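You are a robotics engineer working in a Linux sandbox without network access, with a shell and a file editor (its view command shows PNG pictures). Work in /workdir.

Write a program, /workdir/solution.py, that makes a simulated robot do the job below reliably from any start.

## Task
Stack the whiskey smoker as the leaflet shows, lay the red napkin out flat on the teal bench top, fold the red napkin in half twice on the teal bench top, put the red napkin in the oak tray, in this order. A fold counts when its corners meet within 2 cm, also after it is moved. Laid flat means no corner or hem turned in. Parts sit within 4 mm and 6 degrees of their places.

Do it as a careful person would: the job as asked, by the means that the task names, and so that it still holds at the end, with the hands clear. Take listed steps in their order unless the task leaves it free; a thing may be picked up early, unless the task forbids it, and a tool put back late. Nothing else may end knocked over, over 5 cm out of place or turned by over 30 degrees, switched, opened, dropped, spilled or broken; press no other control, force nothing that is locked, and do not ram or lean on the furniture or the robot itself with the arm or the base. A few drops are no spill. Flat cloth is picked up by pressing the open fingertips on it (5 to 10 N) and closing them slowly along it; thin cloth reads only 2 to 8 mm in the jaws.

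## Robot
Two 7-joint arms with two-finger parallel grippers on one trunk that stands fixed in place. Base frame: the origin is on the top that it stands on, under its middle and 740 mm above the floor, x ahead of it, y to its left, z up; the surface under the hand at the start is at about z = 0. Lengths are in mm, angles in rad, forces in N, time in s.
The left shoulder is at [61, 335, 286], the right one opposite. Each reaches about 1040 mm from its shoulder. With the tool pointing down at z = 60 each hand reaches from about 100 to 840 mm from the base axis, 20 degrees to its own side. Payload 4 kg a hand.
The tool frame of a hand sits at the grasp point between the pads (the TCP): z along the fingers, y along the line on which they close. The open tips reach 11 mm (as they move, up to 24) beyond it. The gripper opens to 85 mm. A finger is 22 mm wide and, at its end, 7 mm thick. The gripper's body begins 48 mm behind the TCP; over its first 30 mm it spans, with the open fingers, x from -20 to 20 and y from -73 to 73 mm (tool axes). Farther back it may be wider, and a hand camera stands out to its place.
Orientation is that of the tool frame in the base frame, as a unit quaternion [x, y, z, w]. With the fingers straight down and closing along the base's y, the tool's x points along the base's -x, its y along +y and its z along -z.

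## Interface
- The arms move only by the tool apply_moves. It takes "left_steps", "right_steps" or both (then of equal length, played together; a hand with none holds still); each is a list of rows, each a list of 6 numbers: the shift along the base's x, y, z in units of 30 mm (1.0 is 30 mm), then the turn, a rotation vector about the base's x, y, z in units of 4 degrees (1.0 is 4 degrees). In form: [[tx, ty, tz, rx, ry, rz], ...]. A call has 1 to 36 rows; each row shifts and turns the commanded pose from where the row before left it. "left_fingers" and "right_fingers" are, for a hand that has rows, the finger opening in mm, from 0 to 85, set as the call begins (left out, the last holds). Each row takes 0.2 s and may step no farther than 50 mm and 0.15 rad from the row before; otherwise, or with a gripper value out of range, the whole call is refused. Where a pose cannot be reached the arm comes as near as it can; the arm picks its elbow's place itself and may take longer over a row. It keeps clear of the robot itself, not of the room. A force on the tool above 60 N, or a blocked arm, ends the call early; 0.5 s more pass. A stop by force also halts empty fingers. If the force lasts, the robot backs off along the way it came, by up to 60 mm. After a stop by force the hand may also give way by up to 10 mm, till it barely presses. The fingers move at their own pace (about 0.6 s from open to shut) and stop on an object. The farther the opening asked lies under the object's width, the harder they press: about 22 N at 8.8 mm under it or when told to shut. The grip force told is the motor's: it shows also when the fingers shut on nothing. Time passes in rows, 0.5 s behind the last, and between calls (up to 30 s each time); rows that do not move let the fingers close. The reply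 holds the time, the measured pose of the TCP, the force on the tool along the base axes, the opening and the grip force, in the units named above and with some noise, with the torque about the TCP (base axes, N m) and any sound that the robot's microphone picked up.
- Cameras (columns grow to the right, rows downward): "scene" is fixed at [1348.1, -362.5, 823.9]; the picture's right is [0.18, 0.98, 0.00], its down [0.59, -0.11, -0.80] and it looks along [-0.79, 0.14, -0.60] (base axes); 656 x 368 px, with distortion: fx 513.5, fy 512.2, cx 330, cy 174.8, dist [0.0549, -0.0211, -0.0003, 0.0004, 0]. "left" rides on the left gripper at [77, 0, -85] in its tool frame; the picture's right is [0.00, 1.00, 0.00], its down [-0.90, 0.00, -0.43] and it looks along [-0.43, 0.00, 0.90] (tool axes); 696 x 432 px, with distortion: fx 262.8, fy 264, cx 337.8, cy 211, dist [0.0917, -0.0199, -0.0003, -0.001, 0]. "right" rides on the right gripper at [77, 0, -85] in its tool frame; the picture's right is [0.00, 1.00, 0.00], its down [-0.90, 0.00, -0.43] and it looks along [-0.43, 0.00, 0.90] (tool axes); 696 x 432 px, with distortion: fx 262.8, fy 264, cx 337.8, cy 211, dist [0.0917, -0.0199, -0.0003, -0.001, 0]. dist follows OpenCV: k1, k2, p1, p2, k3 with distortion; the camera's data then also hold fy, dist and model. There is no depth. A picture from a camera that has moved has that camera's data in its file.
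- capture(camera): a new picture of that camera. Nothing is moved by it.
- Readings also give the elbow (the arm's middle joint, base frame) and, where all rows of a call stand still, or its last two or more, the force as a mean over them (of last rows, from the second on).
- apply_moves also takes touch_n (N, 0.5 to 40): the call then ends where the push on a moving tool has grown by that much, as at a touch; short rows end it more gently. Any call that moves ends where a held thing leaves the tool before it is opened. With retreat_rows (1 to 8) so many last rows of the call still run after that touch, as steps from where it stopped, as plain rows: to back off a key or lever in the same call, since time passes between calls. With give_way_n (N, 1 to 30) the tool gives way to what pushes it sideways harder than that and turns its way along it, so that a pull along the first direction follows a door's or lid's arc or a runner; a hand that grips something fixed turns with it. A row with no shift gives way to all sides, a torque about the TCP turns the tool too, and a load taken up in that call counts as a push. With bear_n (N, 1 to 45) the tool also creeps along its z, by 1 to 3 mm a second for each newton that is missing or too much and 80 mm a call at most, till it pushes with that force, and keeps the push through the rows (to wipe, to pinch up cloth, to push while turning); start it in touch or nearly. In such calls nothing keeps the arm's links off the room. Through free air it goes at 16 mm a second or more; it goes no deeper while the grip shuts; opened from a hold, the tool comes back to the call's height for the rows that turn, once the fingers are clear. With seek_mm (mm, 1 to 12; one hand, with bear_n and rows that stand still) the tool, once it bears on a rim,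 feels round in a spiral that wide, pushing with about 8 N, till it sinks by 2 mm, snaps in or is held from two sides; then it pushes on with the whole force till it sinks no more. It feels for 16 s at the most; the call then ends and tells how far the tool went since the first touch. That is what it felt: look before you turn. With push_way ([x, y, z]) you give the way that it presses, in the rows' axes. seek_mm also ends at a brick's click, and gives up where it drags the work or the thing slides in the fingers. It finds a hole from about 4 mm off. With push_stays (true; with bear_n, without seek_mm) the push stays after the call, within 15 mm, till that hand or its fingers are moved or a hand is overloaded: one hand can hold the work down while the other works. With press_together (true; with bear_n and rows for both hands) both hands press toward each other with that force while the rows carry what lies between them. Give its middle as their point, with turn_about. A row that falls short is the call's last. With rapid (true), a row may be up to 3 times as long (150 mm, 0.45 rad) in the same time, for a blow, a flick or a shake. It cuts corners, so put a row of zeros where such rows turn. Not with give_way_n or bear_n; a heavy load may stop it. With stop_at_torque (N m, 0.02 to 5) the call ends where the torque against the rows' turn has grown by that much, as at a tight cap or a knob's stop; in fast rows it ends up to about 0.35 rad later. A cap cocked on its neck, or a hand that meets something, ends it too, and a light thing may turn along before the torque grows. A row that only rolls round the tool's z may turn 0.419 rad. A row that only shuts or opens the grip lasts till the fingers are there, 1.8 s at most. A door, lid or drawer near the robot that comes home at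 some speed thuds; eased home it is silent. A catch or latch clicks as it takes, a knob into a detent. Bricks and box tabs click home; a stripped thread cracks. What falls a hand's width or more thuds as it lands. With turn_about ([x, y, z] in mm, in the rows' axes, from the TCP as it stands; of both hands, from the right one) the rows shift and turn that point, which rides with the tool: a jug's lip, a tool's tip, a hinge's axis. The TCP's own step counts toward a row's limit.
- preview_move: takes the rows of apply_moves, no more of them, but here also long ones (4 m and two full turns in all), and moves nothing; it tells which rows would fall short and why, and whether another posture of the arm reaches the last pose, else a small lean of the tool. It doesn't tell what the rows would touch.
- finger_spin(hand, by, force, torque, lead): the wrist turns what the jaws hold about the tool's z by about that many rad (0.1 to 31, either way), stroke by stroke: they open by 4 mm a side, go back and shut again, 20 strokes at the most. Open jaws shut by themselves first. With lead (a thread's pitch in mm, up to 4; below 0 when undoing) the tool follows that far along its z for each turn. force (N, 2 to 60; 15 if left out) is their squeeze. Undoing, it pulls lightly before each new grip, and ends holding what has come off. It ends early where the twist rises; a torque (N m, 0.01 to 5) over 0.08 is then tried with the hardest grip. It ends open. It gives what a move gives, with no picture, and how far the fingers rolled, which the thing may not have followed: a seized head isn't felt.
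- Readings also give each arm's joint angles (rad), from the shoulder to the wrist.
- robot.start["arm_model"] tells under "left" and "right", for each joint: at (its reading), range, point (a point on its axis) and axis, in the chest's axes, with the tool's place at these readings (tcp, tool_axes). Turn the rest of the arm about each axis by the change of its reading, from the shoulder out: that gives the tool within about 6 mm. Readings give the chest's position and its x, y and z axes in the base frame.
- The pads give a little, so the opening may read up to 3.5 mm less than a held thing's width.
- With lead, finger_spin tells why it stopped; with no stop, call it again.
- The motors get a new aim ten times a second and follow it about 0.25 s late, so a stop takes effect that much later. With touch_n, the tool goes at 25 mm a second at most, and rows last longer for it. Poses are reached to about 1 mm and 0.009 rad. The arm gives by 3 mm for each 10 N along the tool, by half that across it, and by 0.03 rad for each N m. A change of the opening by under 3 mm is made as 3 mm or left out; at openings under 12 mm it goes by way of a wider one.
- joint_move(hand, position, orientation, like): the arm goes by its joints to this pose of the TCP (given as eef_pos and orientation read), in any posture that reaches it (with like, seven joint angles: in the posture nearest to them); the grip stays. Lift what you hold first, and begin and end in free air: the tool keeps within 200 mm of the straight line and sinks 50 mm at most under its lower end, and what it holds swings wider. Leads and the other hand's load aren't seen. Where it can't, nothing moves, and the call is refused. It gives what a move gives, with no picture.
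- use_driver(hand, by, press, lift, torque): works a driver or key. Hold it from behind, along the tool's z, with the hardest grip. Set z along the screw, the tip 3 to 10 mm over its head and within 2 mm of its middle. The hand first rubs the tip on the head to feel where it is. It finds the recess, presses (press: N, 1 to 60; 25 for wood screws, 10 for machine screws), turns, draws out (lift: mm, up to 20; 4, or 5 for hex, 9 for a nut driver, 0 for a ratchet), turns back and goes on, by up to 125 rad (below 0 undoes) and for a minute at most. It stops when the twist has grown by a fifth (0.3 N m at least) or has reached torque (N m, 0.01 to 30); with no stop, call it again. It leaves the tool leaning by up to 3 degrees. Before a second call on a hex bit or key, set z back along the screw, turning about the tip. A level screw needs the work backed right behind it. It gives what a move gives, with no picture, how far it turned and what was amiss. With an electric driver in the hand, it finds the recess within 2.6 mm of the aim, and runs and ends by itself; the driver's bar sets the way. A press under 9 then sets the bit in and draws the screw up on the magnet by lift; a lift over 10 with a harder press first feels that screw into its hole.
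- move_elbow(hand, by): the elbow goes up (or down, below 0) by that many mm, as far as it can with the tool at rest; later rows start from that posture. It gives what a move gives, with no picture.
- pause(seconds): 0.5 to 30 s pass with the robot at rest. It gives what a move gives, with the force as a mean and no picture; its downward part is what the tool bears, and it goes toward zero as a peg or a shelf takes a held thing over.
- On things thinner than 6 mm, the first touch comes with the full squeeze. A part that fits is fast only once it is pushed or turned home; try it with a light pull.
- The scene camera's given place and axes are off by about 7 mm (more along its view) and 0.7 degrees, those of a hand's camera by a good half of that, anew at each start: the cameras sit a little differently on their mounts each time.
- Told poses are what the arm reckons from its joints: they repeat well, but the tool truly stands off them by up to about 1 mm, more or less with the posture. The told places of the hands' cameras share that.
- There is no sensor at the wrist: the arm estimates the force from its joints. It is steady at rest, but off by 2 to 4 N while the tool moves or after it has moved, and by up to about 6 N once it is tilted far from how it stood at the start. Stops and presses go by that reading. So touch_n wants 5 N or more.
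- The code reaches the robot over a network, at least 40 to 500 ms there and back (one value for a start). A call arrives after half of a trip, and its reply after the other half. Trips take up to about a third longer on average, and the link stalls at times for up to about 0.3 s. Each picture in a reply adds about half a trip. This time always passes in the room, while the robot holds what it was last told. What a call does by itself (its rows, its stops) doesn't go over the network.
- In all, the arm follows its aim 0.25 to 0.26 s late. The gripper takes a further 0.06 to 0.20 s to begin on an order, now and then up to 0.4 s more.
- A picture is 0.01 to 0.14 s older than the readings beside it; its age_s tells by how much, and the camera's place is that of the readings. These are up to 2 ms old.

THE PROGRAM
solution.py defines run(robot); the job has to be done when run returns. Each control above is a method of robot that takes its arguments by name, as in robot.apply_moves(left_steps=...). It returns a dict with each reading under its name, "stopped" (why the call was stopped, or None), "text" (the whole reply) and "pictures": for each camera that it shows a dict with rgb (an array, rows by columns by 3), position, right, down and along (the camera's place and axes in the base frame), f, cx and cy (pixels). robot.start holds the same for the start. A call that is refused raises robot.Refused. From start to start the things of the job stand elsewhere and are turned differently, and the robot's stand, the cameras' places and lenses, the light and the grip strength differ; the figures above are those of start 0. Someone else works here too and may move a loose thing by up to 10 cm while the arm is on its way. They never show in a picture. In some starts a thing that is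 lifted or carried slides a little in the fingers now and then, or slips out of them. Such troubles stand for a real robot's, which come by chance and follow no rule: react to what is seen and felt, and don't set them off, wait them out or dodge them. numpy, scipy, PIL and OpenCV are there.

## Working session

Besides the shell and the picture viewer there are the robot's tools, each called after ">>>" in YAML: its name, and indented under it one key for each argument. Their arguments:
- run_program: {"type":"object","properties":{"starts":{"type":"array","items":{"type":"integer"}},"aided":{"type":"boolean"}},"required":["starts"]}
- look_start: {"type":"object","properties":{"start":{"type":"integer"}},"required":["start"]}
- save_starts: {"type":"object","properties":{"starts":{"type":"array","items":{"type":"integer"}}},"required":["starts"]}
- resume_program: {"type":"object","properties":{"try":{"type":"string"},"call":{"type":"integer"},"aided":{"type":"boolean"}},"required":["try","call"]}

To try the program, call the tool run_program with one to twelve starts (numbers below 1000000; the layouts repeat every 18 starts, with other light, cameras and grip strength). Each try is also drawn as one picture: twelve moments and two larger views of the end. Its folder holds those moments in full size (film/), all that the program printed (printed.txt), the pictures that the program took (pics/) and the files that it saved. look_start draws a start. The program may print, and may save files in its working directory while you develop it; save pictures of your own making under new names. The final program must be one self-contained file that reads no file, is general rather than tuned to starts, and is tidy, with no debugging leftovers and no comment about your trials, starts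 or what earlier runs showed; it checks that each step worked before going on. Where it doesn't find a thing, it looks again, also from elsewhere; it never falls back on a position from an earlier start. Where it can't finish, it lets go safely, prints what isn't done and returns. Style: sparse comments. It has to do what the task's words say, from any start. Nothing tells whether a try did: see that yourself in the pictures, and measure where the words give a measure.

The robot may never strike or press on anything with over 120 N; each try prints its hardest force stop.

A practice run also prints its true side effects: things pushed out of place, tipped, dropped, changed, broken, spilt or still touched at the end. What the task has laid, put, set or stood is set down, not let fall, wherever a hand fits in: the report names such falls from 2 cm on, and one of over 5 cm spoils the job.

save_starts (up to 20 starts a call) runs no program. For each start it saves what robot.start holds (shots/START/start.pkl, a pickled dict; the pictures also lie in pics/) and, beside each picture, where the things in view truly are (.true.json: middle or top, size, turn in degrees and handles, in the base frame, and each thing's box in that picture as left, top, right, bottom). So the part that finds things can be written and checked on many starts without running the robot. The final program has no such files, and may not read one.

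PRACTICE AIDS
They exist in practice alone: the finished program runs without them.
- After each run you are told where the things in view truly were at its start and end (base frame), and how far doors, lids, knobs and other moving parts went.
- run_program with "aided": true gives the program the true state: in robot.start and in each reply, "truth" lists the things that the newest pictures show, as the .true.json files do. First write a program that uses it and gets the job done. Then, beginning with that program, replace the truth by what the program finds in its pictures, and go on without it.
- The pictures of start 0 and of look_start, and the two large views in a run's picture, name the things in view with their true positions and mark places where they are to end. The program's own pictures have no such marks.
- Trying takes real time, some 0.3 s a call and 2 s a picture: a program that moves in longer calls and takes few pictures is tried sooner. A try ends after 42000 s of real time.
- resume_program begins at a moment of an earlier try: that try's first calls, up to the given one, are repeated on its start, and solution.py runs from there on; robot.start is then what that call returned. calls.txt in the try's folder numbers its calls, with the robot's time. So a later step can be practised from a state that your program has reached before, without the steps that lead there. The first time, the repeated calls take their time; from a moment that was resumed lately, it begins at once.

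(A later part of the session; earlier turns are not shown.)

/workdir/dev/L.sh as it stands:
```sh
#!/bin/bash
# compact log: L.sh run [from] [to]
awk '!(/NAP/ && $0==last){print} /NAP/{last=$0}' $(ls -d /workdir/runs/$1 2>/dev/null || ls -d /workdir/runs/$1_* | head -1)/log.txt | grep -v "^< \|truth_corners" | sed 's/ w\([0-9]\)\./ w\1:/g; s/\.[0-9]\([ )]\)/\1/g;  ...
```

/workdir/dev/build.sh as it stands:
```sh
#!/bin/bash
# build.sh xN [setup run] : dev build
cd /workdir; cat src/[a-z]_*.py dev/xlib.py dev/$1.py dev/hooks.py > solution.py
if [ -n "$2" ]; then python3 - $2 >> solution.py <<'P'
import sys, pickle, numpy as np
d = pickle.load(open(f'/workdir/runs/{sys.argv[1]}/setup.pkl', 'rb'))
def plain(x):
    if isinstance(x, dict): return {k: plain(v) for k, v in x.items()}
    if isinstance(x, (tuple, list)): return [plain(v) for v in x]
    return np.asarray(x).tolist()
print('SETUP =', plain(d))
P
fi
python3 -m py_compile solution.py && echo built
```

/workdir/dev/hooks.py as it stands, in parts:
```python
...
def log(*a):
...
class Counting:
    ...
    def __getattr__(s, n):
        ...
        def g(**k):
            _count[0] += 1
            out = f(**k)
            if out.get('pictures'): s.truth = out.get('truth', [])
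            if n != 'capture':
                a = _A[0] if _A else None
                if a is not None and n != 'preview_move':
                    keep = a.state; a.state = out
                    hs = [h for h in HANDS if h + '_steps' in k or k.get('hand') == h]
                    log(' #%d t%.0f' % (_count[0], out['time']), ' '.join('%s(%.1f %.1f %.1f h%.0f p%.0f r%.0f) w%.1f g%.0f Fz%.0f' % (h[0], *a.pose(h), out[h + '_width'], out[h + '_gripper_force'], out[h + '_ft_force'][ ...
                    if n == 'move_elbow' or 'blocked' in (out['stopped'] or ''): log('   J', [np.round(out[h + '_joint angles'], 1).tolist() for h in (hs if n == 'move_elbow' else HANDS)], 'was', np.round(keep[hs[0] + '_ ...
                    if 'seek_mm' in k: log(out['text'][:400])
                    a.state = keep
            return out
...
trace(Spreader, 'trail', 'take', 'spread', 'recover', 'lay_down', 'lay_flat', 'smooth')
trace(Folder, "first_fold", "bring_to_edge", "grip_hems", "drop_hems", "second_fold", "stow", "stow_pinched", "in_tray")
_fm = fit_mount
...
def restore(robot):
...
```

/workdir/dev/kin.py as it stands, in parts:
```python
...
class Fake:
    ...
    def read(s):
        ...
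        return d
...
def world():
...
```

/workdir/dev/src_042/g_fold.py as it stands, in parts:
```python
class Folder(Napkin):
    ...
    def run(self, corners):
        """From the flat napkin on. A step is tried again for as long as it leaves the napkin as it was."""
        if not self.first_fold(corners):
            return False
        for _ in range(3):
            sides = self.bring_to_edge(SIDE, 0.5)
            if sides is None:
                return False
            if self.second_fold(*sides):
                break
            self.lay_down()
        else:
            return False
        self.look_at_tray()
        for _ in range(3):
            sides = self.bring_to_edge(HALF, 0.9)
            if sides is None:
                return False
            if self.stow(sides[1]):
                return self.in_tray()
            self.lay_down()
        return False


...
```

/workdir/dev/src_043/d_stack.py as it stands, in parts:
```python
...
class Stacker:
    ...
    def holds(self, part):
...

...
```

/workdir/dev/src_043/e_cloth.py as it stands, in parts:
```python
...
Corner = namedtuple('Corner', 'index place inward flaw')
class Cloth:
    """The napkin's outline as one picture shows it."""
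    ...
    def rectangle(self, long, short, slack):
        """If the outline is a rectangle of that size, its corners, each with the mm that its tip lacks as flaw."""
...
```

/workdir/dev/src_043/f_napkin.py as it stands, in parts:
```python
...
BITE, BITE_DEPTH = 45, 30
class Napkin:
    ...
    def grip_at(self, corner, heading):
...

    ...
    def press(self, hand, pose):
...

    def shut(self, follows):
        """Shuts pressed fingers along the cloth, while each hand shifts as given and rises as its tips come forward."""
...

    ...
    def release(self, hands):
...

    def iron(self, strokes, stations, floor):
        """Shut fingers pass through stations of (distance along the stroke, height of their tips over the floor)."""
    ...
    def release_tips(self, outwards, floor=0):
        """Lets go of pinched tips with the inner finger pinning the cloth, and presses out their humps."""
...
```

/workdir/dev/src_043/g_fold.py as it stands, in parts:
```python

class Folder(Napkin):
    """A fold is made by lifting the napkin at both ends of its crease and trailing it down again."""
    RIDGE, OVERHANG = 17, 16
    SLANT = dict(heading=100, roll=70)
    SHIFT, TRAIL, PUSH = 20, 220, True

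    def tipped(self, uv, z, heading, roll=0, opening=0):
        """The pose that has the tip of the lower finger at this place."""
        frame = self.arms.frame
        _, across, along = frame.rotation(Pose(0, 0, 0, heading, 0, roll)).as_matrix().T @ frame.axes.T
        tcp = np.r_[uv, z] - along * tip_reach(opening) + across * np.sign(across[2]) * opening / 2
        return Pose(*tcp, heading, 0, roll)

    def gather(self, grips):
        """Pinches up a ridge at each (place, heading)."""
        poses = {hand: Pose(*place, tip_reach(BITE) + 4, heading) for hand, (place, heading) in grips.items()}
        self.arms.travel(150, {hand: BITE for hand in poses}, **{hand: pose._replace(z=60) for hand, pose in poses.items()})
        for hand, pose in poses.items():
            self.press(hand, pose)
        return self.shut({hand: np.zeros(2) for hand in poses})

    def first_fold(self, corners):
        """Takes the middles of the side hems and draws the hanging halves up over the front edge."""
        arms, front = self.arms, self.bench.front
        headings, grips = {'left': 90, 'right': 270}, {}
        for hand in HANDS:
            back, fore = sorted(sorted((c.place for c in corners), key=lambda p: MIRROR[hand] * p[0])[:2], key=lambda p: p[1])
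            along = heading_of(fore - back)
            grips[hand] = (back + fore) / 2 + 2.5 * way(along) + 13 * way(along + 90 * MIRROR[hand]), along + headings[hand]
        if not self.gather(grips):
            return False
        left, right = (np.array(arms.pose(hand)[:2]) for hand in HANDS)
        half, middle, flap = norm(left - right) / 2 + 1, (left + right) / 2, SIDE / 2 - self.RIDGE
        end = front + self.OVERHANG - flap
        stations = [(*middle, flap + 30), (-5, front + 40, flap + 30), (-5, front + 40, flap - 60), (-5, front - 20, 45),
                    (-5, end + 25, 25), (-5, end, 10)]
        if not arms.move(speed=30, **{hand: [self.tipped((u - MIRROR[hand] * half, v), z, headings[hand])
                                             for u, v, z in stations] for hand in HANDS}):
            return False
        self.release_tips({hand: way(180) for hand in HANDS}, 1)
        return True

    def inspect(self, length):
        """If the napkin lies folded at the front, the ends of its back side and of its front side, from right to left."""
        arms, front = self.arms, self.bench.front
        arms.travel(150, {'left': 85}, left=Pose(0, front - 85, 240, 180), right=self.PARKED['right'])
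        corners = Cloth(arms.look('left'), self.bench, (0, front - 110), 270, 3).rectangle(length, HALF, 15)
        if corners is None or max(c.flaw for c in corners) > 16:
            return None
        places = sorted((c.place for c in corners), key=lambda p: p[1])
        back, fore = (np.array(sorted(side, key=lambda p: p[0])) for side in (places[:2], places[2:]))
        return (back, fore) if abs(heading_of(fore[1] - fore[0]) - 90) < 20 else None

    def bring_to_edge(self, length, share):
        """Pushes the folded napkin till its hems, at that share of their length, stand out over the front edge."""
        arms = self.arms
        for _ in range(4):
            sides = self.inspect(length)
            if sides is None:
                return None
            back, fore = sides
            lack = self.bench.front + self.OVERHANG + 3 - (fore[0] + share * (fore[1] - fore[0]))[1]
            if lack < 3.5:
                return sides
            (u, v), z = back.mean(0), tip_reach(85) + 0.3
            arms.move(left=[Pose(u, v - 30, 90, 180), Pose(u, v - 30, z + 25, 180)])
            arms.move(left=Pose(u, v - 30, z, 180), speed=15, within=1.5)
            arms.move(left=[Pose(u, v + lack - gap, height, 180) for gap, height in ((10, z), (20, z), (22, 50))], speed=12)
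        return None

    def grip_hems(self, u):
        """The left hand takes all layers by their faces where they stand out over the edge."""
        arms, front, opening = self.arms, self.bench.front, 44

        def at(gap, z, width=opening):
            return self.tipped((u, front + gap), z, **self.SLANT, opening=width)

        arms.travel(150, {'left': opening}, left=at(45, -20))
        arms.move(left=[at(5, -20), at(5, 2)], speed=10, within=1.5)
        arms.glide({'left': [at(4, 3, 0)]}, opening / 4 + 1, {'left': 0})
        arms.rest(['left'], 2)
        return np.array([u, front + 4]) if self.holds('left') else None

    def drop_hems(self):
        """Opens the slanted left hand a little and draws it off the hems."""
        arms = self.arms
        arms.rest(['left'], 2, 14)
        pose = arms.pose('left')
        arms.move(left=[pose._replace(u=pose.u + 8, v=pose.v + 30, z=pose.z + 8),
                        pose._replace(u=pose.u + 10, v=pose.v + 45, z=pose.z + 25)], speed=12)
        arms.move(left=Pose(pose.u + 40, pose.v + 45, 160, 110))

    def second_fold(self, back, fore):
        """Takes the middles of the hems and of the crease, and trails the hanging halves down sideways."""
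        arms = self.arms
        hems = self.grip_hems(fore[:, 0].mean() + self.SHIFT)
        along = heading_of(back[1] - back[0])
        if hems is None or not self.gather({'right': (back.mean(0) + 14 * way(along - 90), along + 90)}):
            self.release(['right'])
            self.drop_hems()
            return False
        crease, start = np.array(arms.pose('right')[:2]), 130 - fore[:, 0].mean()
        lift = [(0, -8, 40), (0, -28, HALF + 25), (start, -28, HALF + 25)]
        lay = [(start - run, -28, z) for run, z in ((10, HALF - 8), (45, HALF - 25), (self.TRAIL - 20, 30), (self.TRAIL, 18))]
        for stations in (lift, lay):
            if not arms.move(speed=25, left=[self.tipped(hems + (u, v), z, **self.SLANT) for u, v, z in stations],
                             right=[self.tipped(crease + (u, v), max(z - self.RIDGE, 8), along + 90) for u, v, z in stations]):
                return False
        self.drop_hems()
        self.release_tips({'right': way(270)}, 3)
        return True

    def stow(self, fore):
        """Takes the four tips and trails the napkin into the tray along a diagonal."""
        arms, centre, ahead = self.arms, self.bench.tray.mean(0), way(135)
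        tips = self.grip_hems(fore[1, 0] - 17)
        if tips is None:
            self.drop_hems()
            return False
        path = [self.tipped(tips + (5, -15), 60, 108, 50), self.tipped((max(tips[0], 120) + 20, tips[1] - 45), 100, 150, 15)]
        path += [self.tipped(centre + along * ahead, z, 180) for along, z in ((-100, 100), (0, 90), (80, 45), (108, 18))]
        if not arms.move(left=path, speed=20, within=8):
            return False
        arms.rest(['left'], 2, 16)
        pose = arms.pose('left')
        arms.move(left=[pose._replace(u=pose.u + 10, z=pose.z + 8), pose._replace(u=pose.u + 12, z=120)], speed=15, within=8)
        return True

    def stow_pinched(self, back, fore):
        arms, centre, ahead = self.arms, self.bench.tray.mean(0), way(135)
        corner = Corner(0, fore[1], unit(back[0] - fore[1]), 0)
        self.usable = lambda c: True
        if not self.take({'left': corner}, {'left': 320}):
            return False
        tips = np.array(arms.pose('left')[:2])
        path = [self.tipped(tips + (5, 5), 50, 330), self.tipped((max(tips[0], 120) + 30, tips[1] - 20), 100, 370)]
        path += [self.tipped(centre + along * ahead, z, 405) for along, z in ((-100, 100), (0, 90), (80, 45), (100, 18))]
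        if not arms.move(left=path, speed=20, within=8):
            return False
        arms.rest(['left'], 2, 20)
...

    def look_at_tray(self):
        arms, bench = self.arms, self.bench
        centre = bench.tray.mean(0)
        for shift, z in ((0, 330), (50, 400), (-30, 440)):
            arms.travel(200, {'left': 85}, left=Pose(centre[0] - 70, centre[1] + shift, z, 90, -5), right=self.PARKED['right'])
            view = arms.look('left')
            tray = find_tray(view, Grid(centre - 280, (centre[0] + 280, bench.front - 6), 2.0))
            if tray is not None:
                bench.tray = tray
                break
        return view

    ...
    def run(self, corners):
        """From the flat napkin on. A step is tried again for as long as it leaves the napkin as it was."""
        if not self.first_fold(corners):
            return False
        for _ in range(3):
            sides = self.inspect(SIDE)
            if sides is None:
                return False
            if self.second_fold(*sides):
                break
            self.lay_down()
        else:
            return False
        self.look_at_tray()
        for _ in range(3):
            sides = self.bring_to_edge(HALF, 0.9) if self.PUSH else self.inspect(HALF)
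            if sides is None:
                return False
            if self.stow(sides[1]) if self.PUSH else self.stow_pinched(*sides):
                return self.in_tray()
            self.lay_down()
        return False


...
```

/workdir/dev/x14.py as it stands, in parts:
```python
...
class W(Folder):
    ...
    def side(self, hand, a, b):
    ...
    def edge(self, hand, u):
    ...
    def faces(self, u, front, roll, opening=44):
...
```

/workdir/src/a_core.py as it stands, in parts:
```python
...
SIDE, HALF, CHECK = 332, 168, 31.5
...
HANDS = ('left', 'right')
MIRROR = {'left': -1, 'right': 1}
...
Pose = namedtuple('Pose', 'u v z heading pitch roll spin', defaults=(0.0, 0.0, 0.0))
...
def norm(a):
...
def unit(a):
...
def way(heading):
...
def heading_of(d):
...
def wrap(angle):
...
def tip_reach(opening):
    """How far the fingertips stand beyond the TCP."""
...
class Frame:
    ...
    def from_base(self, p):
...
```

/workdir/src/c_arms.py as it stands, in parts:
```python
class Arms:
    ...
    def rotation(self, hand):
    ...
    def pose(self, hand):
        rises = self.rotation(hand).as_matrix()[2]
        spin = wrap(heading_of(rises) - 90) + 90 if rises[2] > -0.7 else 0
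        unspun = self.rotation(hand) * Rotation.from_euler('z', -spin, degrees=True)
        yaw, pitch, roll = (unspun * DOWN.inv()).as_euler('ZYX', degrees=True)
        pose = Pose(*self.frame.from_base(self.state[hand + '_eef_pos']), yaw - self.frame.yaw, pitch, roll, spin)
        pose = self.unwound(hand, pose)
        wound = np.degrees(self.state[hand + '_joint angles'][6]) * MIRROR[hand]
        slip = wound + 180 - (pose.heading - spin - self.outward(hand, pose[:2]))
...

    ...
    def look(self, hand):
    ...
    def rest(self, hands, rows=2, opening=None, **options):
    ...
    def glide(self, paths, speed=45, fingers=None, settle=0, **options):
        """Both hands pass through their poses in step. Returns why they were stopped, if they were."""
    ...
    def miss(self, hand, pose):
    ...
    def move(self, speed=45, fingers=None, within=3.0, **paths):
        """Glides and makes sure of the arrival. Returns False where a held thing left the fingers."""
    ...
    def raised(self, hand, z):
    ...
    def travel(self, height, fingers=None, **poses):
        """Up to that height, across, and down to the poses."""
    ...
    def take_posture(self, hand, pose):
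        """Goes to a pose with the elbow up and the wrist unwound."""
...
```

View /workdir/view/a.png

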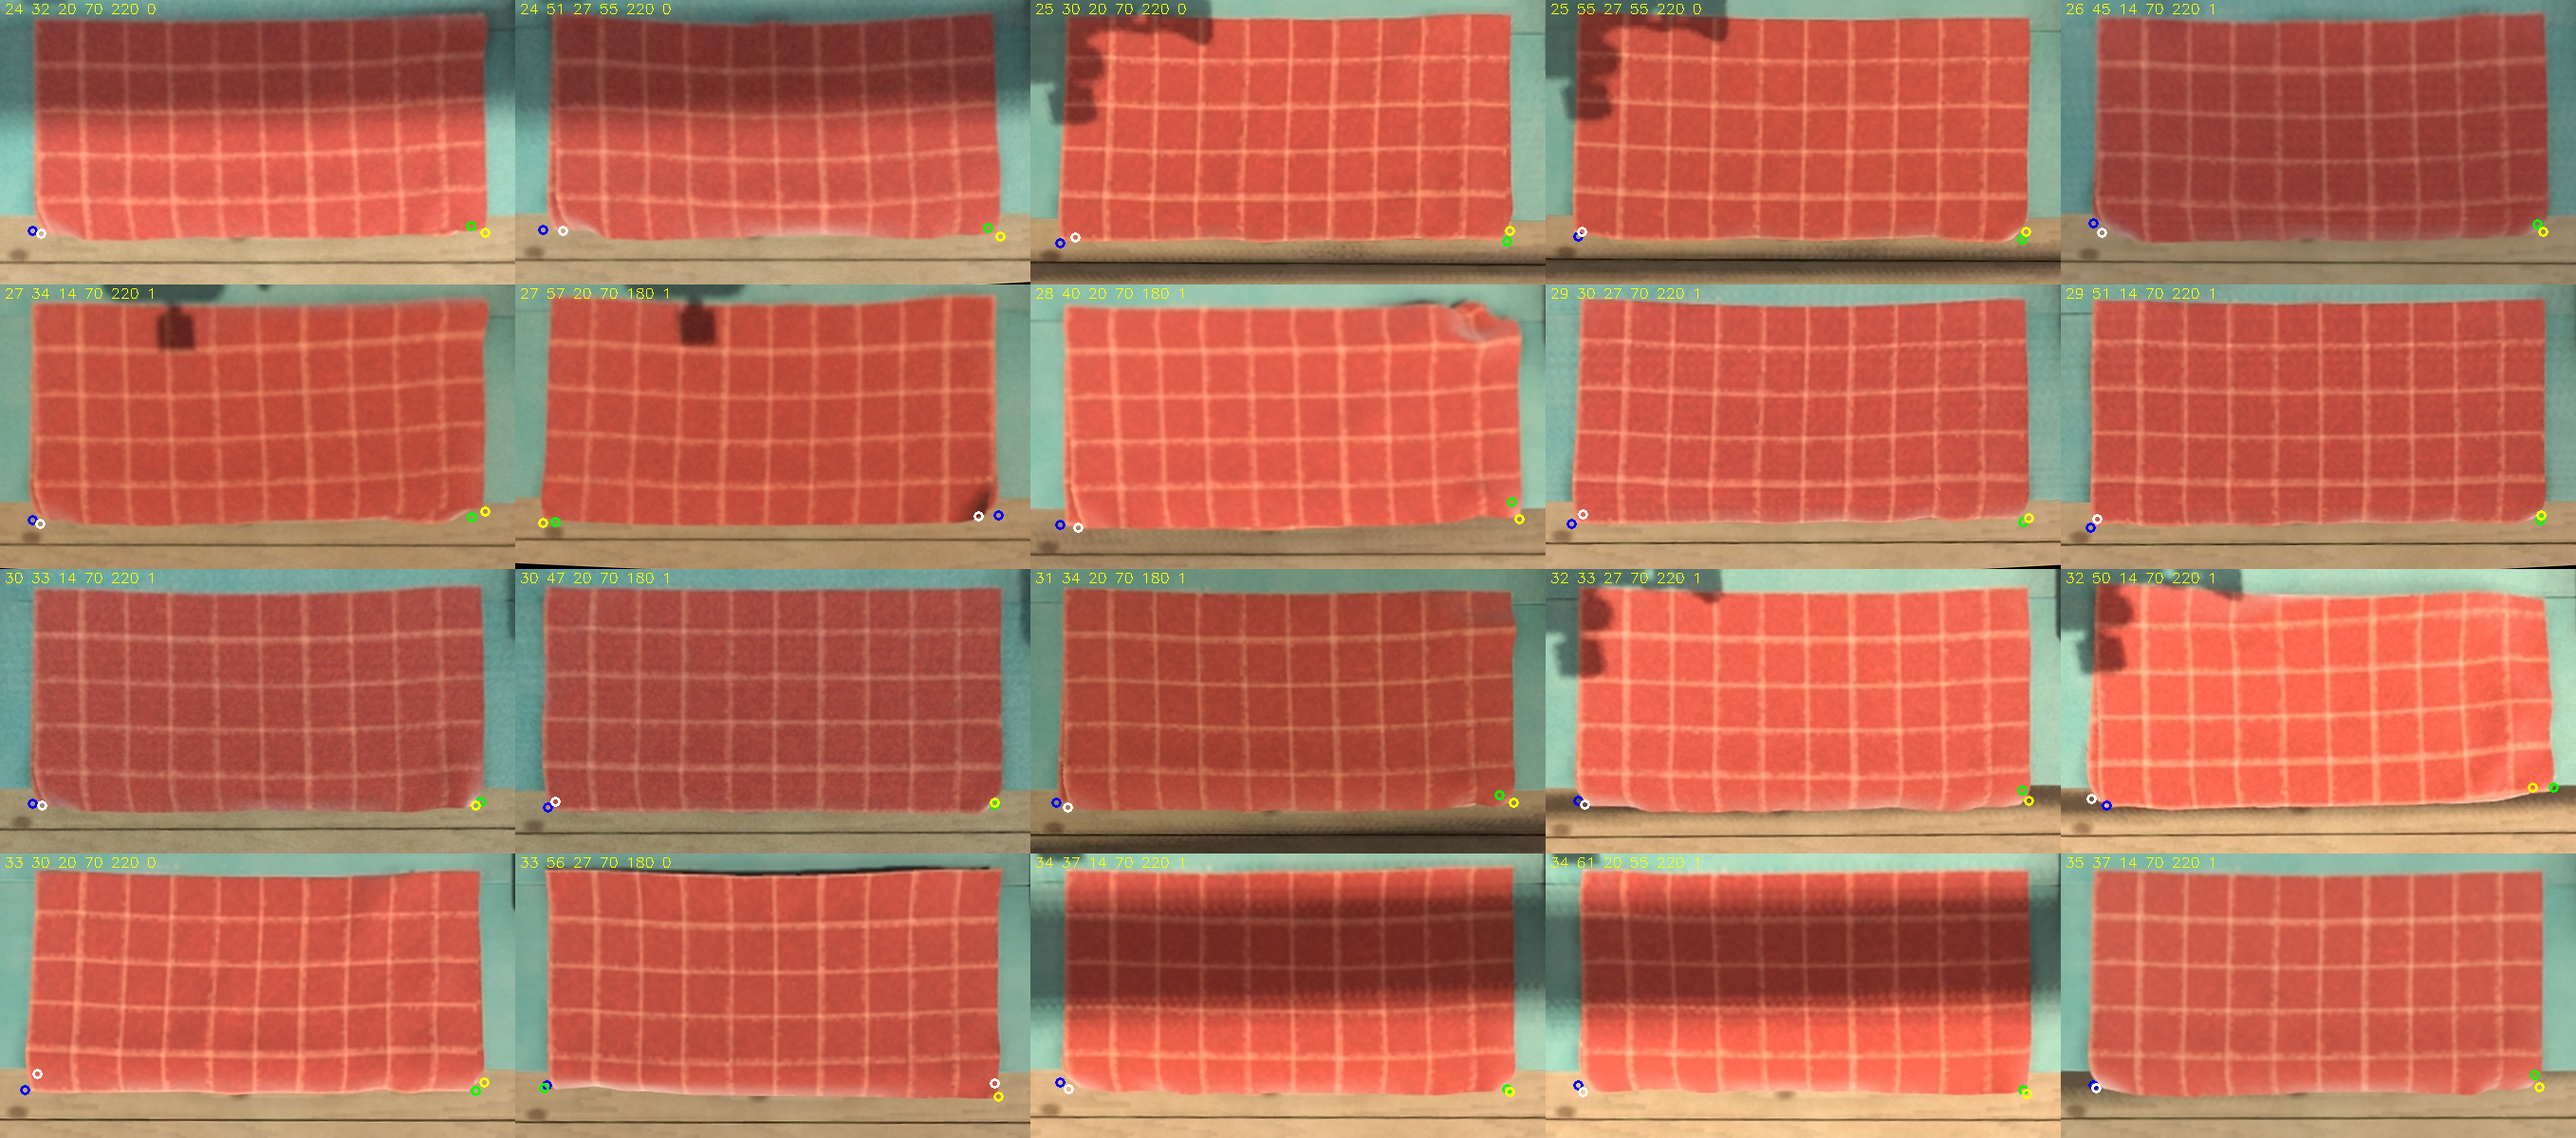

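View /workdir/runs/043_start25/film.png

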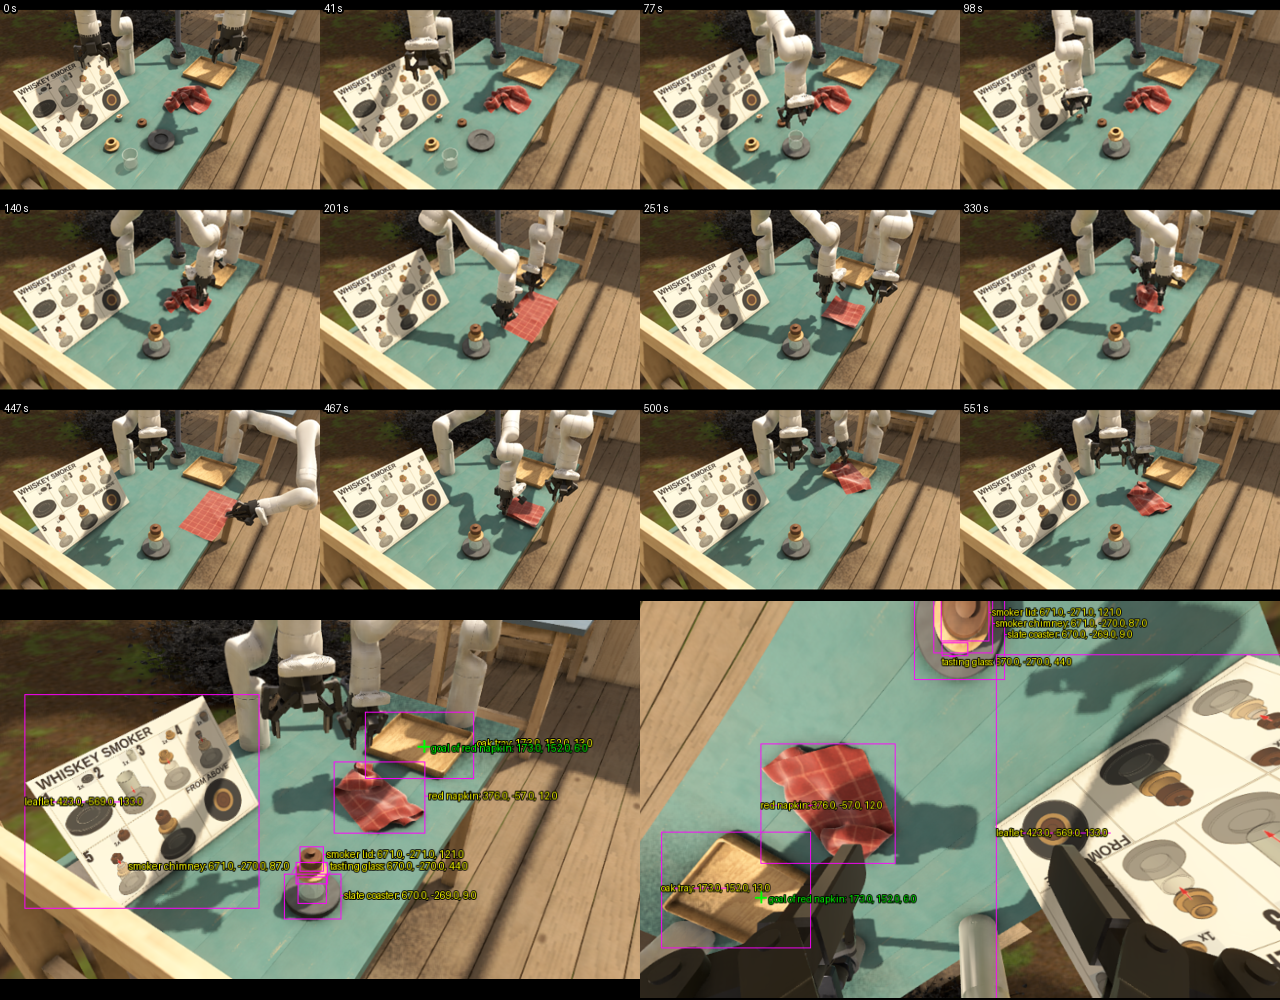

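```bash
cd /workdir; python3 - <<'P'
import re
s=open('src/g_fold.py').read()
head=s[:s.index('class Folder')]
tail=s[s.index('    def look_at_tray'):]
new='''class Folder(Napkin):
    """The first fold leaves the hems just over the front edge, where all layers can be taken by their faces."""
    RIDGE, OVERHANG, CENTRE = 17, 16, 12
    INSET, ARCH, FLIP, WIPE, HANG = 3, 115, 175, True, True

    def tipped(self, uv, z, heading, roll=0, spin=0, opening=0):
        """The pose that has the tip of the lower finger at this place."""
        frame, attitude = self.arms.frame, (heading, 0, roll, spin)
        _, across, along = frame.rotation(Pose(0, 0, 0, *attitude)).as_matrix().T @ frame.axes.T
        return Pose(*np.r_[uv, z] - along * tip_reach(opening) + across * np.sign(across[2]) * opening / 2, *attitude)

    def gather(self, poses, follow=np.zeros(2)):
        """Pinches up a ridge under each hand."""
        self.arms.travel(150, {hand: BITE for hand in poses}, **{hand: pose._replace(z=60) for hand, pose in poses.items()})
        for hand, pose in poses.items():
            self.press(hand, pose)
        return self.shut({hand: follow for hand in poses})

    def first_fold(self, corners):
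        """Takes the middles of the side hems and draws the hanging halves up over the front edge."""
        arms, front = self.arms, self.bench.front
        headings, poses = {'left': 90, 'right': 270}, {}
        for hand in HANDS:
            back, fore = sorted(sorted((c.place for c in corners), key=lambda p: MIRROR[hand] * p[0])[:2], key=lambda p: p[1])
            along = heading_of(fore - back)
            place = (back + fore) / 2 + 4 * way(along) + 13 * way(along + 90 * MIRROR[hand])
            poses[hand] = Pose(*place, tip_reach(BITE) + 4, along + headings[hand])
        if not self.gather(poses):
            return False
        left, right = (np.array(arms.pose(hand)[:2]) for hand in HANDS)
        half, middle, flap = norm(left - right) / 2 + 1, (left + right) / 2, SIDE / 2 - self.RIDGE
        end = front + self.OVERHANG - flap
        stations = [(*middle, flap + 30)] + [(self.CENTRE, v, z) for v, z in (
            (front + 40, flap + 30), (front + 40, flap - 60), (front - 20, 45), (end + 25, 25), (end, 10))]
        if not arms.move(speed=30, **{hand: [self.tipped((u - MIRROR[hand] * half, v), z, headings[hand])
                                             for u, v, z in stations] for hand in HANDS}):
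            return False
        self.release_tips({hand: way(180) for hand in HANDS}, 1)
        return True

    def inspect(self, length):
        """If the napkin lies folded at the front, the ends of its back side and of its front side, from right to left."""
        arms, front = self.arms, self.bench.front
        centre = self.CENTRE + (SIDE - length) / 2
        arms.travel(150, {'left': 85}, left=Pose(centre, front - 85, 240, 180), right=self.PARKED['right'])
        corners = Cloth(arms.look('left'), self.bench, (centre, front - 110), 270, 3).rectangle(length, HALF, 26)
        if corners is None or max(c.flaw for c in corners) > 30:
            return None
        places = sorted((c.place for c in corners), key=lambda p: p[1])
        back, fore = (np.array(sorted(side, key=lambda p: p[0])) for side in (places[:2], places[2:]))
        return (back, fore) if abs(heading_of(fore[1] - fore[0]) - 90) < 20 else None

    def grip_hems(self, u, heading, roll, spin=0):
        """The slanted left hand takes all layers where they stand out over the edge. Returns the place of its tips."""
        arms, opening = self.arms, 44
        tips = np.array([u, self.bench.front + 2.5 + 11 * abs(way(heading)[1])])

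        def at(gap, z, width=opening):
            return self.tipped(tips + (0, gap), z, heading, roll, spin, width)

        arms.travel(150, {'left': opening}, left=at(40, -25))
        arms.move(left=[at(1, -25), at(1, 2)], speed=10, within=1.5)
        arms.glide({'left': [at(0, 3, 0)]}, opening / 4 + 1, {'left': 0})
        arms.rest(['left'], 2)
        return tips if self.holds('left') else None

    def drop_hems(self):
        """Opens the slanted left hand a little and draws it off the hems."""
        arms = self.arms
        pose = arms.pose('left')._replace(z=arms.pose('left').z + 4)
        arms.glide({'left': [pose]}, 3, {'left': 14}, settle=1)
        u, v = way(pose.heading - 90)
        arms.move(left=[pose._replace(u=pose.u + u * run, v=pose.v + v * run, z=pose.z + rise)
                        for run, rise in ((25, 5), (40, 25))], speed=12, within=8)
        arms.move(left=[arms.raised('left', 110), Pose(pose.u + 40 * u, pose.v + 40 * v, 160, 110)], within=8)

    def second_fold(self, back, fore):
        """Turns the right half over like a page: the left hand has its hems, the right one its end of the crease."""
        arms, along = self.arms, unit(back[1] - back[0])
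        heading = heading_of(along) + 90
        hems = self.grip_hems(fore[0, 0] + self.INSET, 116, 62, -self.FLIP)
        pose = self.grip_at(Corner(0, back[0] - 8 * way(heading), along, 0), heading)
        if hems is None or not self.gather({'right': pose}, along * BITE / 2):
            self.release(['right'])
            self.drop_hems()
            return False
        crease = np.array(arms.pose('right')[:2])
        runs = [along * ((side[0] + side[1] - 2 * grip) @ along) for side, grip in ((fore, hems), (back, crease))]
        left, right = [], []
        for angle in np.linspace(0, np.pi, 13)[1:]:
            share, rise = (1 - np.cos(angle)) / 2, np.sin(angle)
            left.append(self.tipped(hems + share * runs[0] - (0, 6 * rise), 3 + 9 * share + self.ARCH * rise,
                                    116 - 46 * share ** 2, 62 + 25 * rise, -self.FLIP * (1 - np.sin(angle / 2))))
            right.append(self.tipped(crease + share * runs[1], 4 + 6 * share + 0.78 * self.ARCH * rise, heading, 25 * share))
        if not arms.move(left=left, right=right, speed=25):
            return False
        arms.rest(['right'], 2, 18)
        end = right[-1]
        arms.move(right=[end._replace(u=end.u + run, z=end.z + rise) for run, rise in ((14, 3), (30, 30))], speed=10, within=8)
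        arms.move(right=Pose(end.u + 20, end.v, 90, heading))
        if self.WIPE:
            self.iron({'right': (Pose(*back[1] - 12 * way(heading), 0, heading), along)},
                      [(-55, 40), (-55, 9), (-8, 8), (-8, 1), (-8, 20)], 0)
        self.drop_hems()
        return True

    def stow(self, fore):
        """Takes the four tips and trails the napkin into the tray along a diagonal."""
        arms, centre = self.arms, self.bench.tray.mean(0)
        tips = self.grip_hems(fore[1, 0] - 15, 105, 70)
        if tips is None:
            self.drop_hems()
            return False
        if self.HANG:
            path = [self.tipped(tips + (0, -15), 60, 108, 55), self.tipped(tips + (-30, -80), 200, 115, 25),
                    self.tipped(tips + (-20, -130), 280, 120, 10)]
            path += [self.tipped(centre + along * way(45), z, heading, roll) for along, z, heading, roll in (
                (-135, 275, 120, 10), (-115, 225, 120, 15), (-30, 180, 115, 25), (70, 85, 110, 45), (115, 27, 108, 55))]
        else:
            path = [self.tipped(tips + (5, -15), 60, 108, 50), self.tipped(tips + (20, -45), 100, 150, 15)]
            path += [self.tipped(centre + along * way(135), z, 180) for along, z in ((-100, 100), (0, 90), (80, 45), (108, 18))]
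        if not arms.move(left=path, speed=25, within=8):
            return False
        if self.HANG:
            self.drop_hems()
        else:
            arms.rest(['left'], 2, 16)
            pose = arms.pose('left')
            arms.move(left=[pose._replace(u=pose.u + 10, z=pose.z + 8), pose._replace(u=pose.u + 12, z=120)], speed=15, within=8)
        return True

'''
tail=tail.replace("sides = self.bring_to_edge(HALF, 0.9) if self.PUSH else self.inspect(HALF)","sides = self.inspect(HALF)").replace("if self.stow(sides[1]) if self.PUSH else self.stow_pinched(*sides):","if self.stow(sides[1]):")
open('src/g_fold.py','w').write(head+new+tail)
s=open('src/c_arms.py').read()
s=s.replace("spin = wrap(heading_of(rises) - 90) + 90 if","spin = wrap(heading_of(rises) + 90) - 90 if")
open('src/c_arms.py','w').write(s)
s=open('dev/hooks.py').read()
s=s.replace('"bring_to_edge", ','').replace('"stow_pinched", ','')
open('dev/hooks.py','w').write(s)
P
cat dev/off.py | head -30
cd dev; cat > t26.py <<'P'
from kin import *
a,b=world(); f=Folder(a,b); fr=b.front
a.move(left=Pose(12,fr-85,240,180),right=f.PARKED['right'])
back=np.array([[-154,fr-150],[178,fr-150.]]); fore=back+(0,166)
print('fold'); f.second_fold(back,fore)
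a.move(left=Pose(95,fr-85,240,180),right=f.PARKED['right'])
print('stow'); f.stow(fore)
P
python3 t26.py
```

```text
import sys, pickle, glob, time
sys.path.insert(0, '/workdir/dev')
for f in sorted(glob.glob('/workdir/src/[a-z]_*.py')): exec(open(f).read())
from m import montage
OLD = Frame((318, -177), 45)
def old_view(path, frame=OLD, mount=np.zeros(6)):
    d = pickle.load(open(path, 'rb')); h = list(d['pictures'])[0]
    return HandView(d['pictures'][h], frame, d[h + '_eef_pos'], Rotation.from_quat(d[h + '_orientation']), d[h + '_width'], mount) if h != 'scene' else View(d['pictures'][h], frame)
def rdir(run): return (glob.glob(f'/workdir/runs/{run}') or glob.glob(f'/workdir/runs/{run}_*'))[0]
def load(run, n):
    d = pickle.load(open(f'{rdir(run)}/v{n:03d}.pkl', 'rb')); p = d['picture']; p['rgb'] = cv2.imdecode(p['rgb'], 1)
    v = HandView(p, Frame(*d['frame']), d['tcp'], Rotation.from_quat(d['quat']), d['width'], d['mount']) if d['hand'] != 'scene' else View(p, Frame(*d['frame'])); v.truth = {t['name']: t for t in d['truth']}; v.hand = d['hand']
    return v
def bgr(rgb): return np.uint8(np.clip(rgb[..., ::-1] - 6, 0, 255)).copy()
class _A: frame = Frame()
def fake_bench():
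    b = Bench(_A); b.tray = np.array([[198, -148], [443, 97]]); b.front = 192; return b
NEW = Frame(OLD.to_base([15, 157, 0])[:2], 45)
def draw(cl, marks=True):
    im = bgr(cl.rgb); g = cl.grid; P = lambda p: tuple(np.int32((np.asarray(p) - g.low) / g.step).tolist())
    if cl.area >= 600 and marks:
        for p, h in zip(cl.points[::3], cl.hemmed[::3]): cv2.circle(im, P(p), 2 * int(h), (255, 255, 255), -1 if h else 1)
        for c in cl.corners:
            cv2.line(im, P(c.place), P(c.place + 20 * c.inward), (0, 255, 0) if c.flaw < 2.5 else (0, 255, 255), 2)
            cv2.putText(im, '%.1f' % c.flaw, P(c.place - 14 * c.inward), 0, 0.7, (0, 0, 0), 2)
    t = getattr(cl.view, 'truth', {}).get('red napkin')
    if t:
        for p in cl.view.frame.from_base(t['own_corners']): cv2.circle(im, P(p[:2]), 5, (255, 0, 0), 2)
    return im
l 12 [ 12. 105. 240.] q [ 0.7  0.6  0.2  1.3 -0.1  1.3 -1.3] q7 -1.3..0.1 q6max 1.3 q4 1.3..2.0 err 0.000 elbow [304.  35. 642.]
r 12 [-230.  -60.  330.] q [ 0.1  0.4 -0.1  1.2  0.   1.5 -0.2] q7 -0.2..0.1 q6max 1.5 q4 1.2..1.4 err 0.000 elbow [ -58. -321.  669.]
fold
l 30 [-145.  245.    5.] q [ 0.1  1.6  0.1  0.4 -1.1  1.5 -2.5] q7 -2.7..-1.3 q6max 1.7 q4 0.4..1.5 err 0.000 elbow [209. 292. 286.]
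l 8 [-145.  206.   32.] q [ 0.1  1.5  0.1  0.5 -1.1  1.6 -2.6] q7 -2.6..-2.5 q6max 1.6 q4 0.4..0.5 err 0.000 elbow [198. 277. 313.]
l 2 [-142.  217.   15.] q [ 0.1  1.6  0.1  0.4 -1.1  1.6 -2.6] q7 -2.6..-2.6 q6max 1.6 q4 0.4..0.5 err 0.000 elbow [201. 283. 289.]
r 10 [-147.   48.   60.] q [ 0.2  0.8 -0.3  1.5  0.2  0.9  0.2] q7 -0.2..0.2 q6max 1.5 q4 1.2..1.5 err 0.000 elbow [-104. -189.  572.]
r 2 [-147.   48.   26.] q [ 0.2  0.9 -0.2  1.5  0.3  0.8  0.2] q7 0.2..0.2 q6max 0.8 q4 1.5..1.5 err 0.000 elbow [-109. -174.  555.]
r 3 [-124.   48.   30.] q [ 0.3  0.9 -0.2  1.5  0.3  0.8  0.2] q7 0.2..0.2 q6max 0.8 q4 1.5..1.5 err 0.000 elbow [ -96. -173.  561.]
r 2 [-124.   48.   31.] q [ 0.3  0.9 -0.2  1.5  0.3  0.8  0.2] q7 0.2..0.2 q6max 0.8 q4 1.5..1.5 err 0.000 elbow [ -96. -173.  562.]
l 31 [168. 218.  24.] q [-0.1  1.4 -0.3  0.9 -0.2  1.8  1.1] q7 -2.4..1.1 q6max 2.1 q4 0.4..0.9 err 0.000 elbow [273. 340. 372.]
r 31 [158.  48.  32.] q [ 1.2  0.9 -0.   1.5  0.5  1.  -0.8] q7 -0.8..0.2 q6max 1.0 q4 1.5..1.6 err 0.000 elbow [ 190. -142.  543.]
r 6 [188.  48.  62.] q [ 1.2  0.9 -0.   1.4  0.5  1.1 -0.8] q7 -0.8..-0.8 q6max 1.1 q4 1.4..1.5 err 0.000 elbow [ 199. -154.  552.]
r 4 [178.  48.  90.] q [ 0.8  0.7 -0.3  1.6  0.2  0.9 -0.4] q7 -0.7..-0.4 q6max 1.0 q4 1.5..1.6 err 0.000 elbow [  73. -170.  600.]
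r 15 [170.  52.  45.] q [ 0.8  0.8 -0.2  1.6  0.3  0.8 -0.4] q7 -0.4..-0.3 q6max 0.9 q4 1.6..1.6 err 0.000 elbow [  74. -147.  578.]
r 2 [170.  52. 110.] q [ 0.8  0.7 -0.3  1.5  0.2  0.9 -0.4] q7 -0.4..-0.4 q6max 0.9 q4 1.5..1.6 err 0.000 elbow [  67. -178.  607.]
l 3 [168. 218.  28.] q [-0.1  1.4 -0.3  1.  -0.2  1.8  1.1] q7 1.1..1.1 q6max 1.8 q4 1.0..1.0 err 0.000 elbow [273. 340. 375.]
l 6 [154. 255.  53.] q [-0.1  1.4 -0.2  0.7 -0.2  2.   1.1] q7 1.1..1.1 q6max 2.0 q4 0.7..0.9 err 0.000 elbow [272. 343. 358.]
l 12 [154. 255. 160.] q [ 0.3  0.5  0.1  1.7 -0.   0.9  0.3] q7 0.3..1.1 q6max 2.1 q4 0.8..1.7 err 0.000 elbow [364. 119. 660.]
l 11 [ 95. 105. 240.] q [ 0.8  0.4  0.3  1.6 -0.1  1.2 -1.2] q7 -1.2..0.1 q6max 1.2 q4 1.6..1.7 err 0.000 elbow [370.  20. 676.]
r 11 [-230.  -60.  330.] q [ 0.1  0.4 -0.1  1.2  0.   1.5 -0.2] q7 -0.4..-0.2 q6max 1.5 q4 1.2..1.6 err 0.000 elbow [ -52. -317.  669.]
stow
l 18 [166. 248.   3.] q [-0.3  1.4 -0.1  1.2 -0.7  1.6  1.1] q7 -1.2..1.1 q6max 1.7 q4 1.2..2.0 err 0.000 elbow [346. 387. 370.]
l 8 [166. 209.  30.] q [-0.3  1.3 -0.1  1.4 -0.7  1.5  1.2] q7 1.1..1.2 q6max 1.6 q4 1.2..1.4 err 0.000 elbow [344. 374. 410.]
l 2 [169. 218.  11.] q [-0.3  1.3 -0.1  1.3 -0.7  1.5  1.2] q7 1.2..1.2 q6max 1.5 q4 1.3..1.3 err 0.000 elbow [343. 380. 391.]
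l 36 [362.  22. 119.] q [ 0.1  0.6  0.5  2.5 -0.7  1.1  1.5] q7 -0.8..1.5 q6max 1.5 q4 1.4..2.5 err 0.000 elbow [351. 170. 636.]
l 5 [406.  69.  41.] q [-0.3  1.   0.4  2.3 -0.8  1.1  2. ] q7 1.7..2.0 q6max 1.1 q4 2.3..2.5 err 0.000 elbow [373. 337. 511.]
l 3 [406.  69.  45.] q [-0.3  1.   0.4  2.4 -0.7  1.1  2. ] q7 2.0..2.0 q6max 1.1 q4 2.4..2.4 err 0.000 elbow [373. 334. 516.]
l 6 [418. 107.  70.] q [-0.3  0.9  0.5  2.3 -0.6  1.2  1.9] q7 1.9..2.0 q6max 1.2 q4 2.3..2.3 err 0.000 elbow [385. 320. 540.]
l 8 [418. 107. 160.] q [ 0.7 -0.   0.6  2.5  0.   0.9  0.3] q7 0.3..1.9 q6max 1.3 q4 2.3..2.5 err 0.000 elbow [539.  22. 707.]
```

```bash
cd /workdir; cat > dev/x18.py <<'P'
def run(robot):
    arms, bench = restore(robot)
    arms.glide({hand: [arms.raised(hand, 380)] for hand in HANDS}, fingers=dict(left=85, right=85))
    arms.frame.origin[2] = 70
    f = Folder(arms, bench); fr = bench.front
    for h in HANDS: arms.take_posture(h, f.PARKED[h])
    f.holds = lambda h: True
    f.press = lambda hand, pose: arms.move(**{hand: pose})
    _move = arms.move
    def J(h, want):
        log('   J', h, np.round(arms.state[h + '_joint angles'], 2).tolist(), 'elbow', np.round(arms.frame.from_base(arms.state[h + '_elbow'])), 'miss %.1f' % arms.miss(h, want), 'want', np.round(want).tolist(), 'spin %.0f' % arms.pose(h).spin)
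    def mv(speed=45, fingers=None, within=3.0, **paths):
        paths = {hand: [path] if isinstance(path, Pose) else list(path) for hand, path in paths.items()}
        if STEP[0] and len(paths.get('left', [])) > 6:
            for i in range(len(paths['left'])):
                arms.glide({h: [p[i]] for h, p in paths.items()}, speed); J('left', paths['left'][i])
            return True
        r = _move(speed, fingers, within, **paths)
        for h, p in paths.items(): J(h, p[-1])
        return r
    arms.move = mv
    back = np.array([[-154, fr - 150], [178, fr - 150.]]); fore = back + (0, 166)
    for STEP in ([0], [1]):
        arms.travel(150, left=Pose(12, fr - 85, 240, 180), right=f.PARKED['right'])
        f.second_fold(back, fore)
        arms.travel(150, left=Pose(95, fr - 85, 240, 180), right=f.PARKED['right'])
        f.stow(fore)
P
sed -i 's/    arms.move = mv/    arms.move = mv; STEP = [0]/; s/for STEP in (\[0\], \[1\]):/for STEP[0] in (0, 1):/' dev/x18.py; dev/build.sh x18 043_start25
```

```text
built
```

>>> run_program:
  starts: [25]
  aided: true

```text
start 25: the program ran to its end; ended at 1 s after 1 calls; force stops 0; side effects: none; picture: runs/044_start25/film.png
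truly, at the start (base frame, mm): slate coaster middle [639.0, -242.0, 9.0], turned 113.0 degrees; tasting glass middle [731.0, -381.0, 33.0], turned 100.0 degrees; smoker chimney middle [627.0, -449.0, 18.0], turned 112.0 degrees; chip basket middle [468.0, -405.0, 12.0], turned 164.0 degrees; smoker lid middle [520.0, -307.0, 16.0], turned 143.0 degrees; red napkin middle [398.0, -69.0, 21.0], its own corners [[453.0, -134.0, 1.0], [340.0, -124.0, 1.0], [337.0, 47.0, 1.0], [497.0, -27.0, 1.0]], 31% lying open; teal bench top top [318.0, -177.0, 0.0], turned 135.0 degrees; tray top [173.0, 152.0, 6.0], turned 135.0 degrees; leaflet middle [423.0, -569.0, 133.0], turned 132.0 degrees
truly, at the end (base frame, mm): slate coaster middle [639.0, -242.0, 9.0], turned 113.0 degrees; tasting glass middle [731.0, -381.0, 33.0], turned 100.0 degrees; smoker chimney middle [627.0, -449.0, 18.0], turned 112.0 degrees; chip basket middle [468.0, -405.0, 12.0], turned 164.0 degrees; smoker lid middle [520.0, -307.0, 16.0], turned 143.0 degrees; red napkin middle [398.0, -69.0, 21.0], its own corners [[453.0, -134.0, 1.0], [340.0, -124.0, 1.0], [337.0, 47.0, 1.0], [497.0, -27.0, 1.0]], 31% lying open; teal bench top top [318.0, -177.0, 0.0], turned 135.0 degrees; tray top [173.0, 152.0, 6.0], turned 135.0 degrees; leaflet middle [423.0, -569.0, 133.0], turned 132.0 degrees
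~~~~~~~~~~~~~~~~~~~~~~~~~~~~~~~~~~~~~~~~~~~~~~~~~~~~~~~~~~~~~~~~~~~~~~~~~~~~~~~~~~~~~
TypeError: not all arguments converted during string formatting
```

```bash
cd /workdir; sed -i "s/h%.0f p%.0f r%.0f) w/h%.0f p%.0f r%.0f s%.0f) w/" dev/hooks.py; sed -i 's/s\/ r-\\?\[01\])\/)\/g;/s\/ s-\\?0)\/)\/g; s\/ r-\\?[01])\/)\/g;/' dev/L.sh; cat dev/L.sh | tail -1 | cut -c 150-400; dev/build.sh x18 043_start25
```

```text
truth_corners" | sed 's/ w\([0-9]\)\./ w\1:/g; s/\.[0-9]\([ )]\)/\1/g; s/ s-\?0)/)/g; s/ r-\?[01])/)/g; s/ p-\?[01]\([ )]\)/\1/g; s/, / /g; s/  look \(.\)[a-z]* v0*\([0-9]*\).*/ \1\2/; s/{.bear_n.: 8}/B/' | awk '/^ [lrs][0-9]+$/{printf "%s", $0; next}
built
```

>>> run_program:
  starts: [25]
  aided: true

```text
start 25: the program ran to its end; ended at 170 s after 78 calls; force stops 0; side effects: none; picture: runs/045_start25/film.png
truly, at the start (base frame, mm): slate coaster middle [639.0, -242.0, 9.0], turned 113.0 degrees; tasting glass middle [731.0, -381.0, 33.0], turned 100.0 degrees; smoker chimney middle [627.0, -449.0, 18.0], turned 112.0 degrees; chip basket middle [468.0, -405.0, 12.0], turned 164.0 degrees; smoker lid middle [520.0, -307.0, 16.0], turned 143.0 degrees; red napkin middle [398.0, -69.0, 21.0], its own corners [[453.0, -134.0, 1.0], [340.0, -124.0, 1.0], [337.0, 47.0, 1.0], [497.0, -27.0, 1.0]], 31% lying open; teal bench top top [318.0, -177.0, 0.0], turned 135.0 degrees; tray top [173.0, 152.0, 6.0], turned 135.0 degrees; leaflet middle [423.0, -569.0, 133.0], turned 132.0 degrees
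truly, at the end (base frame, mm): slate coaster middle [639.0, -242.0, 9.0], turned 113.0 degrees; tasting glass middle [731.0, -381.0, 33.0], turned 100.0 degrees; smoker chimney middle [627.0, -449.0, 18.0], turned 112.0 degrees; chip basket middle [468.0, -405.0, 12.0], turned 164.0 degrees; smoker lid middle [520.0, -307.0, 16.0], turned 143.0 degrees; red napkin middle [398.0, -69.0, 21.0], its own corners [[453.0, -134.0, 1.0], [340.0, -124.0, 1.0], [337.0, 47.0, 1.0], [497.0, -27.0, 1.0]], 31% lying open; teal bench top top [318.0, -177.0, 0.0], turned 135.0 degrees; tray top [173.0, 152.0, 6.0], turned 135.0 degrees; oak tray middle [173.0, 152.0, 13.0], turned 135.0 degrees
```

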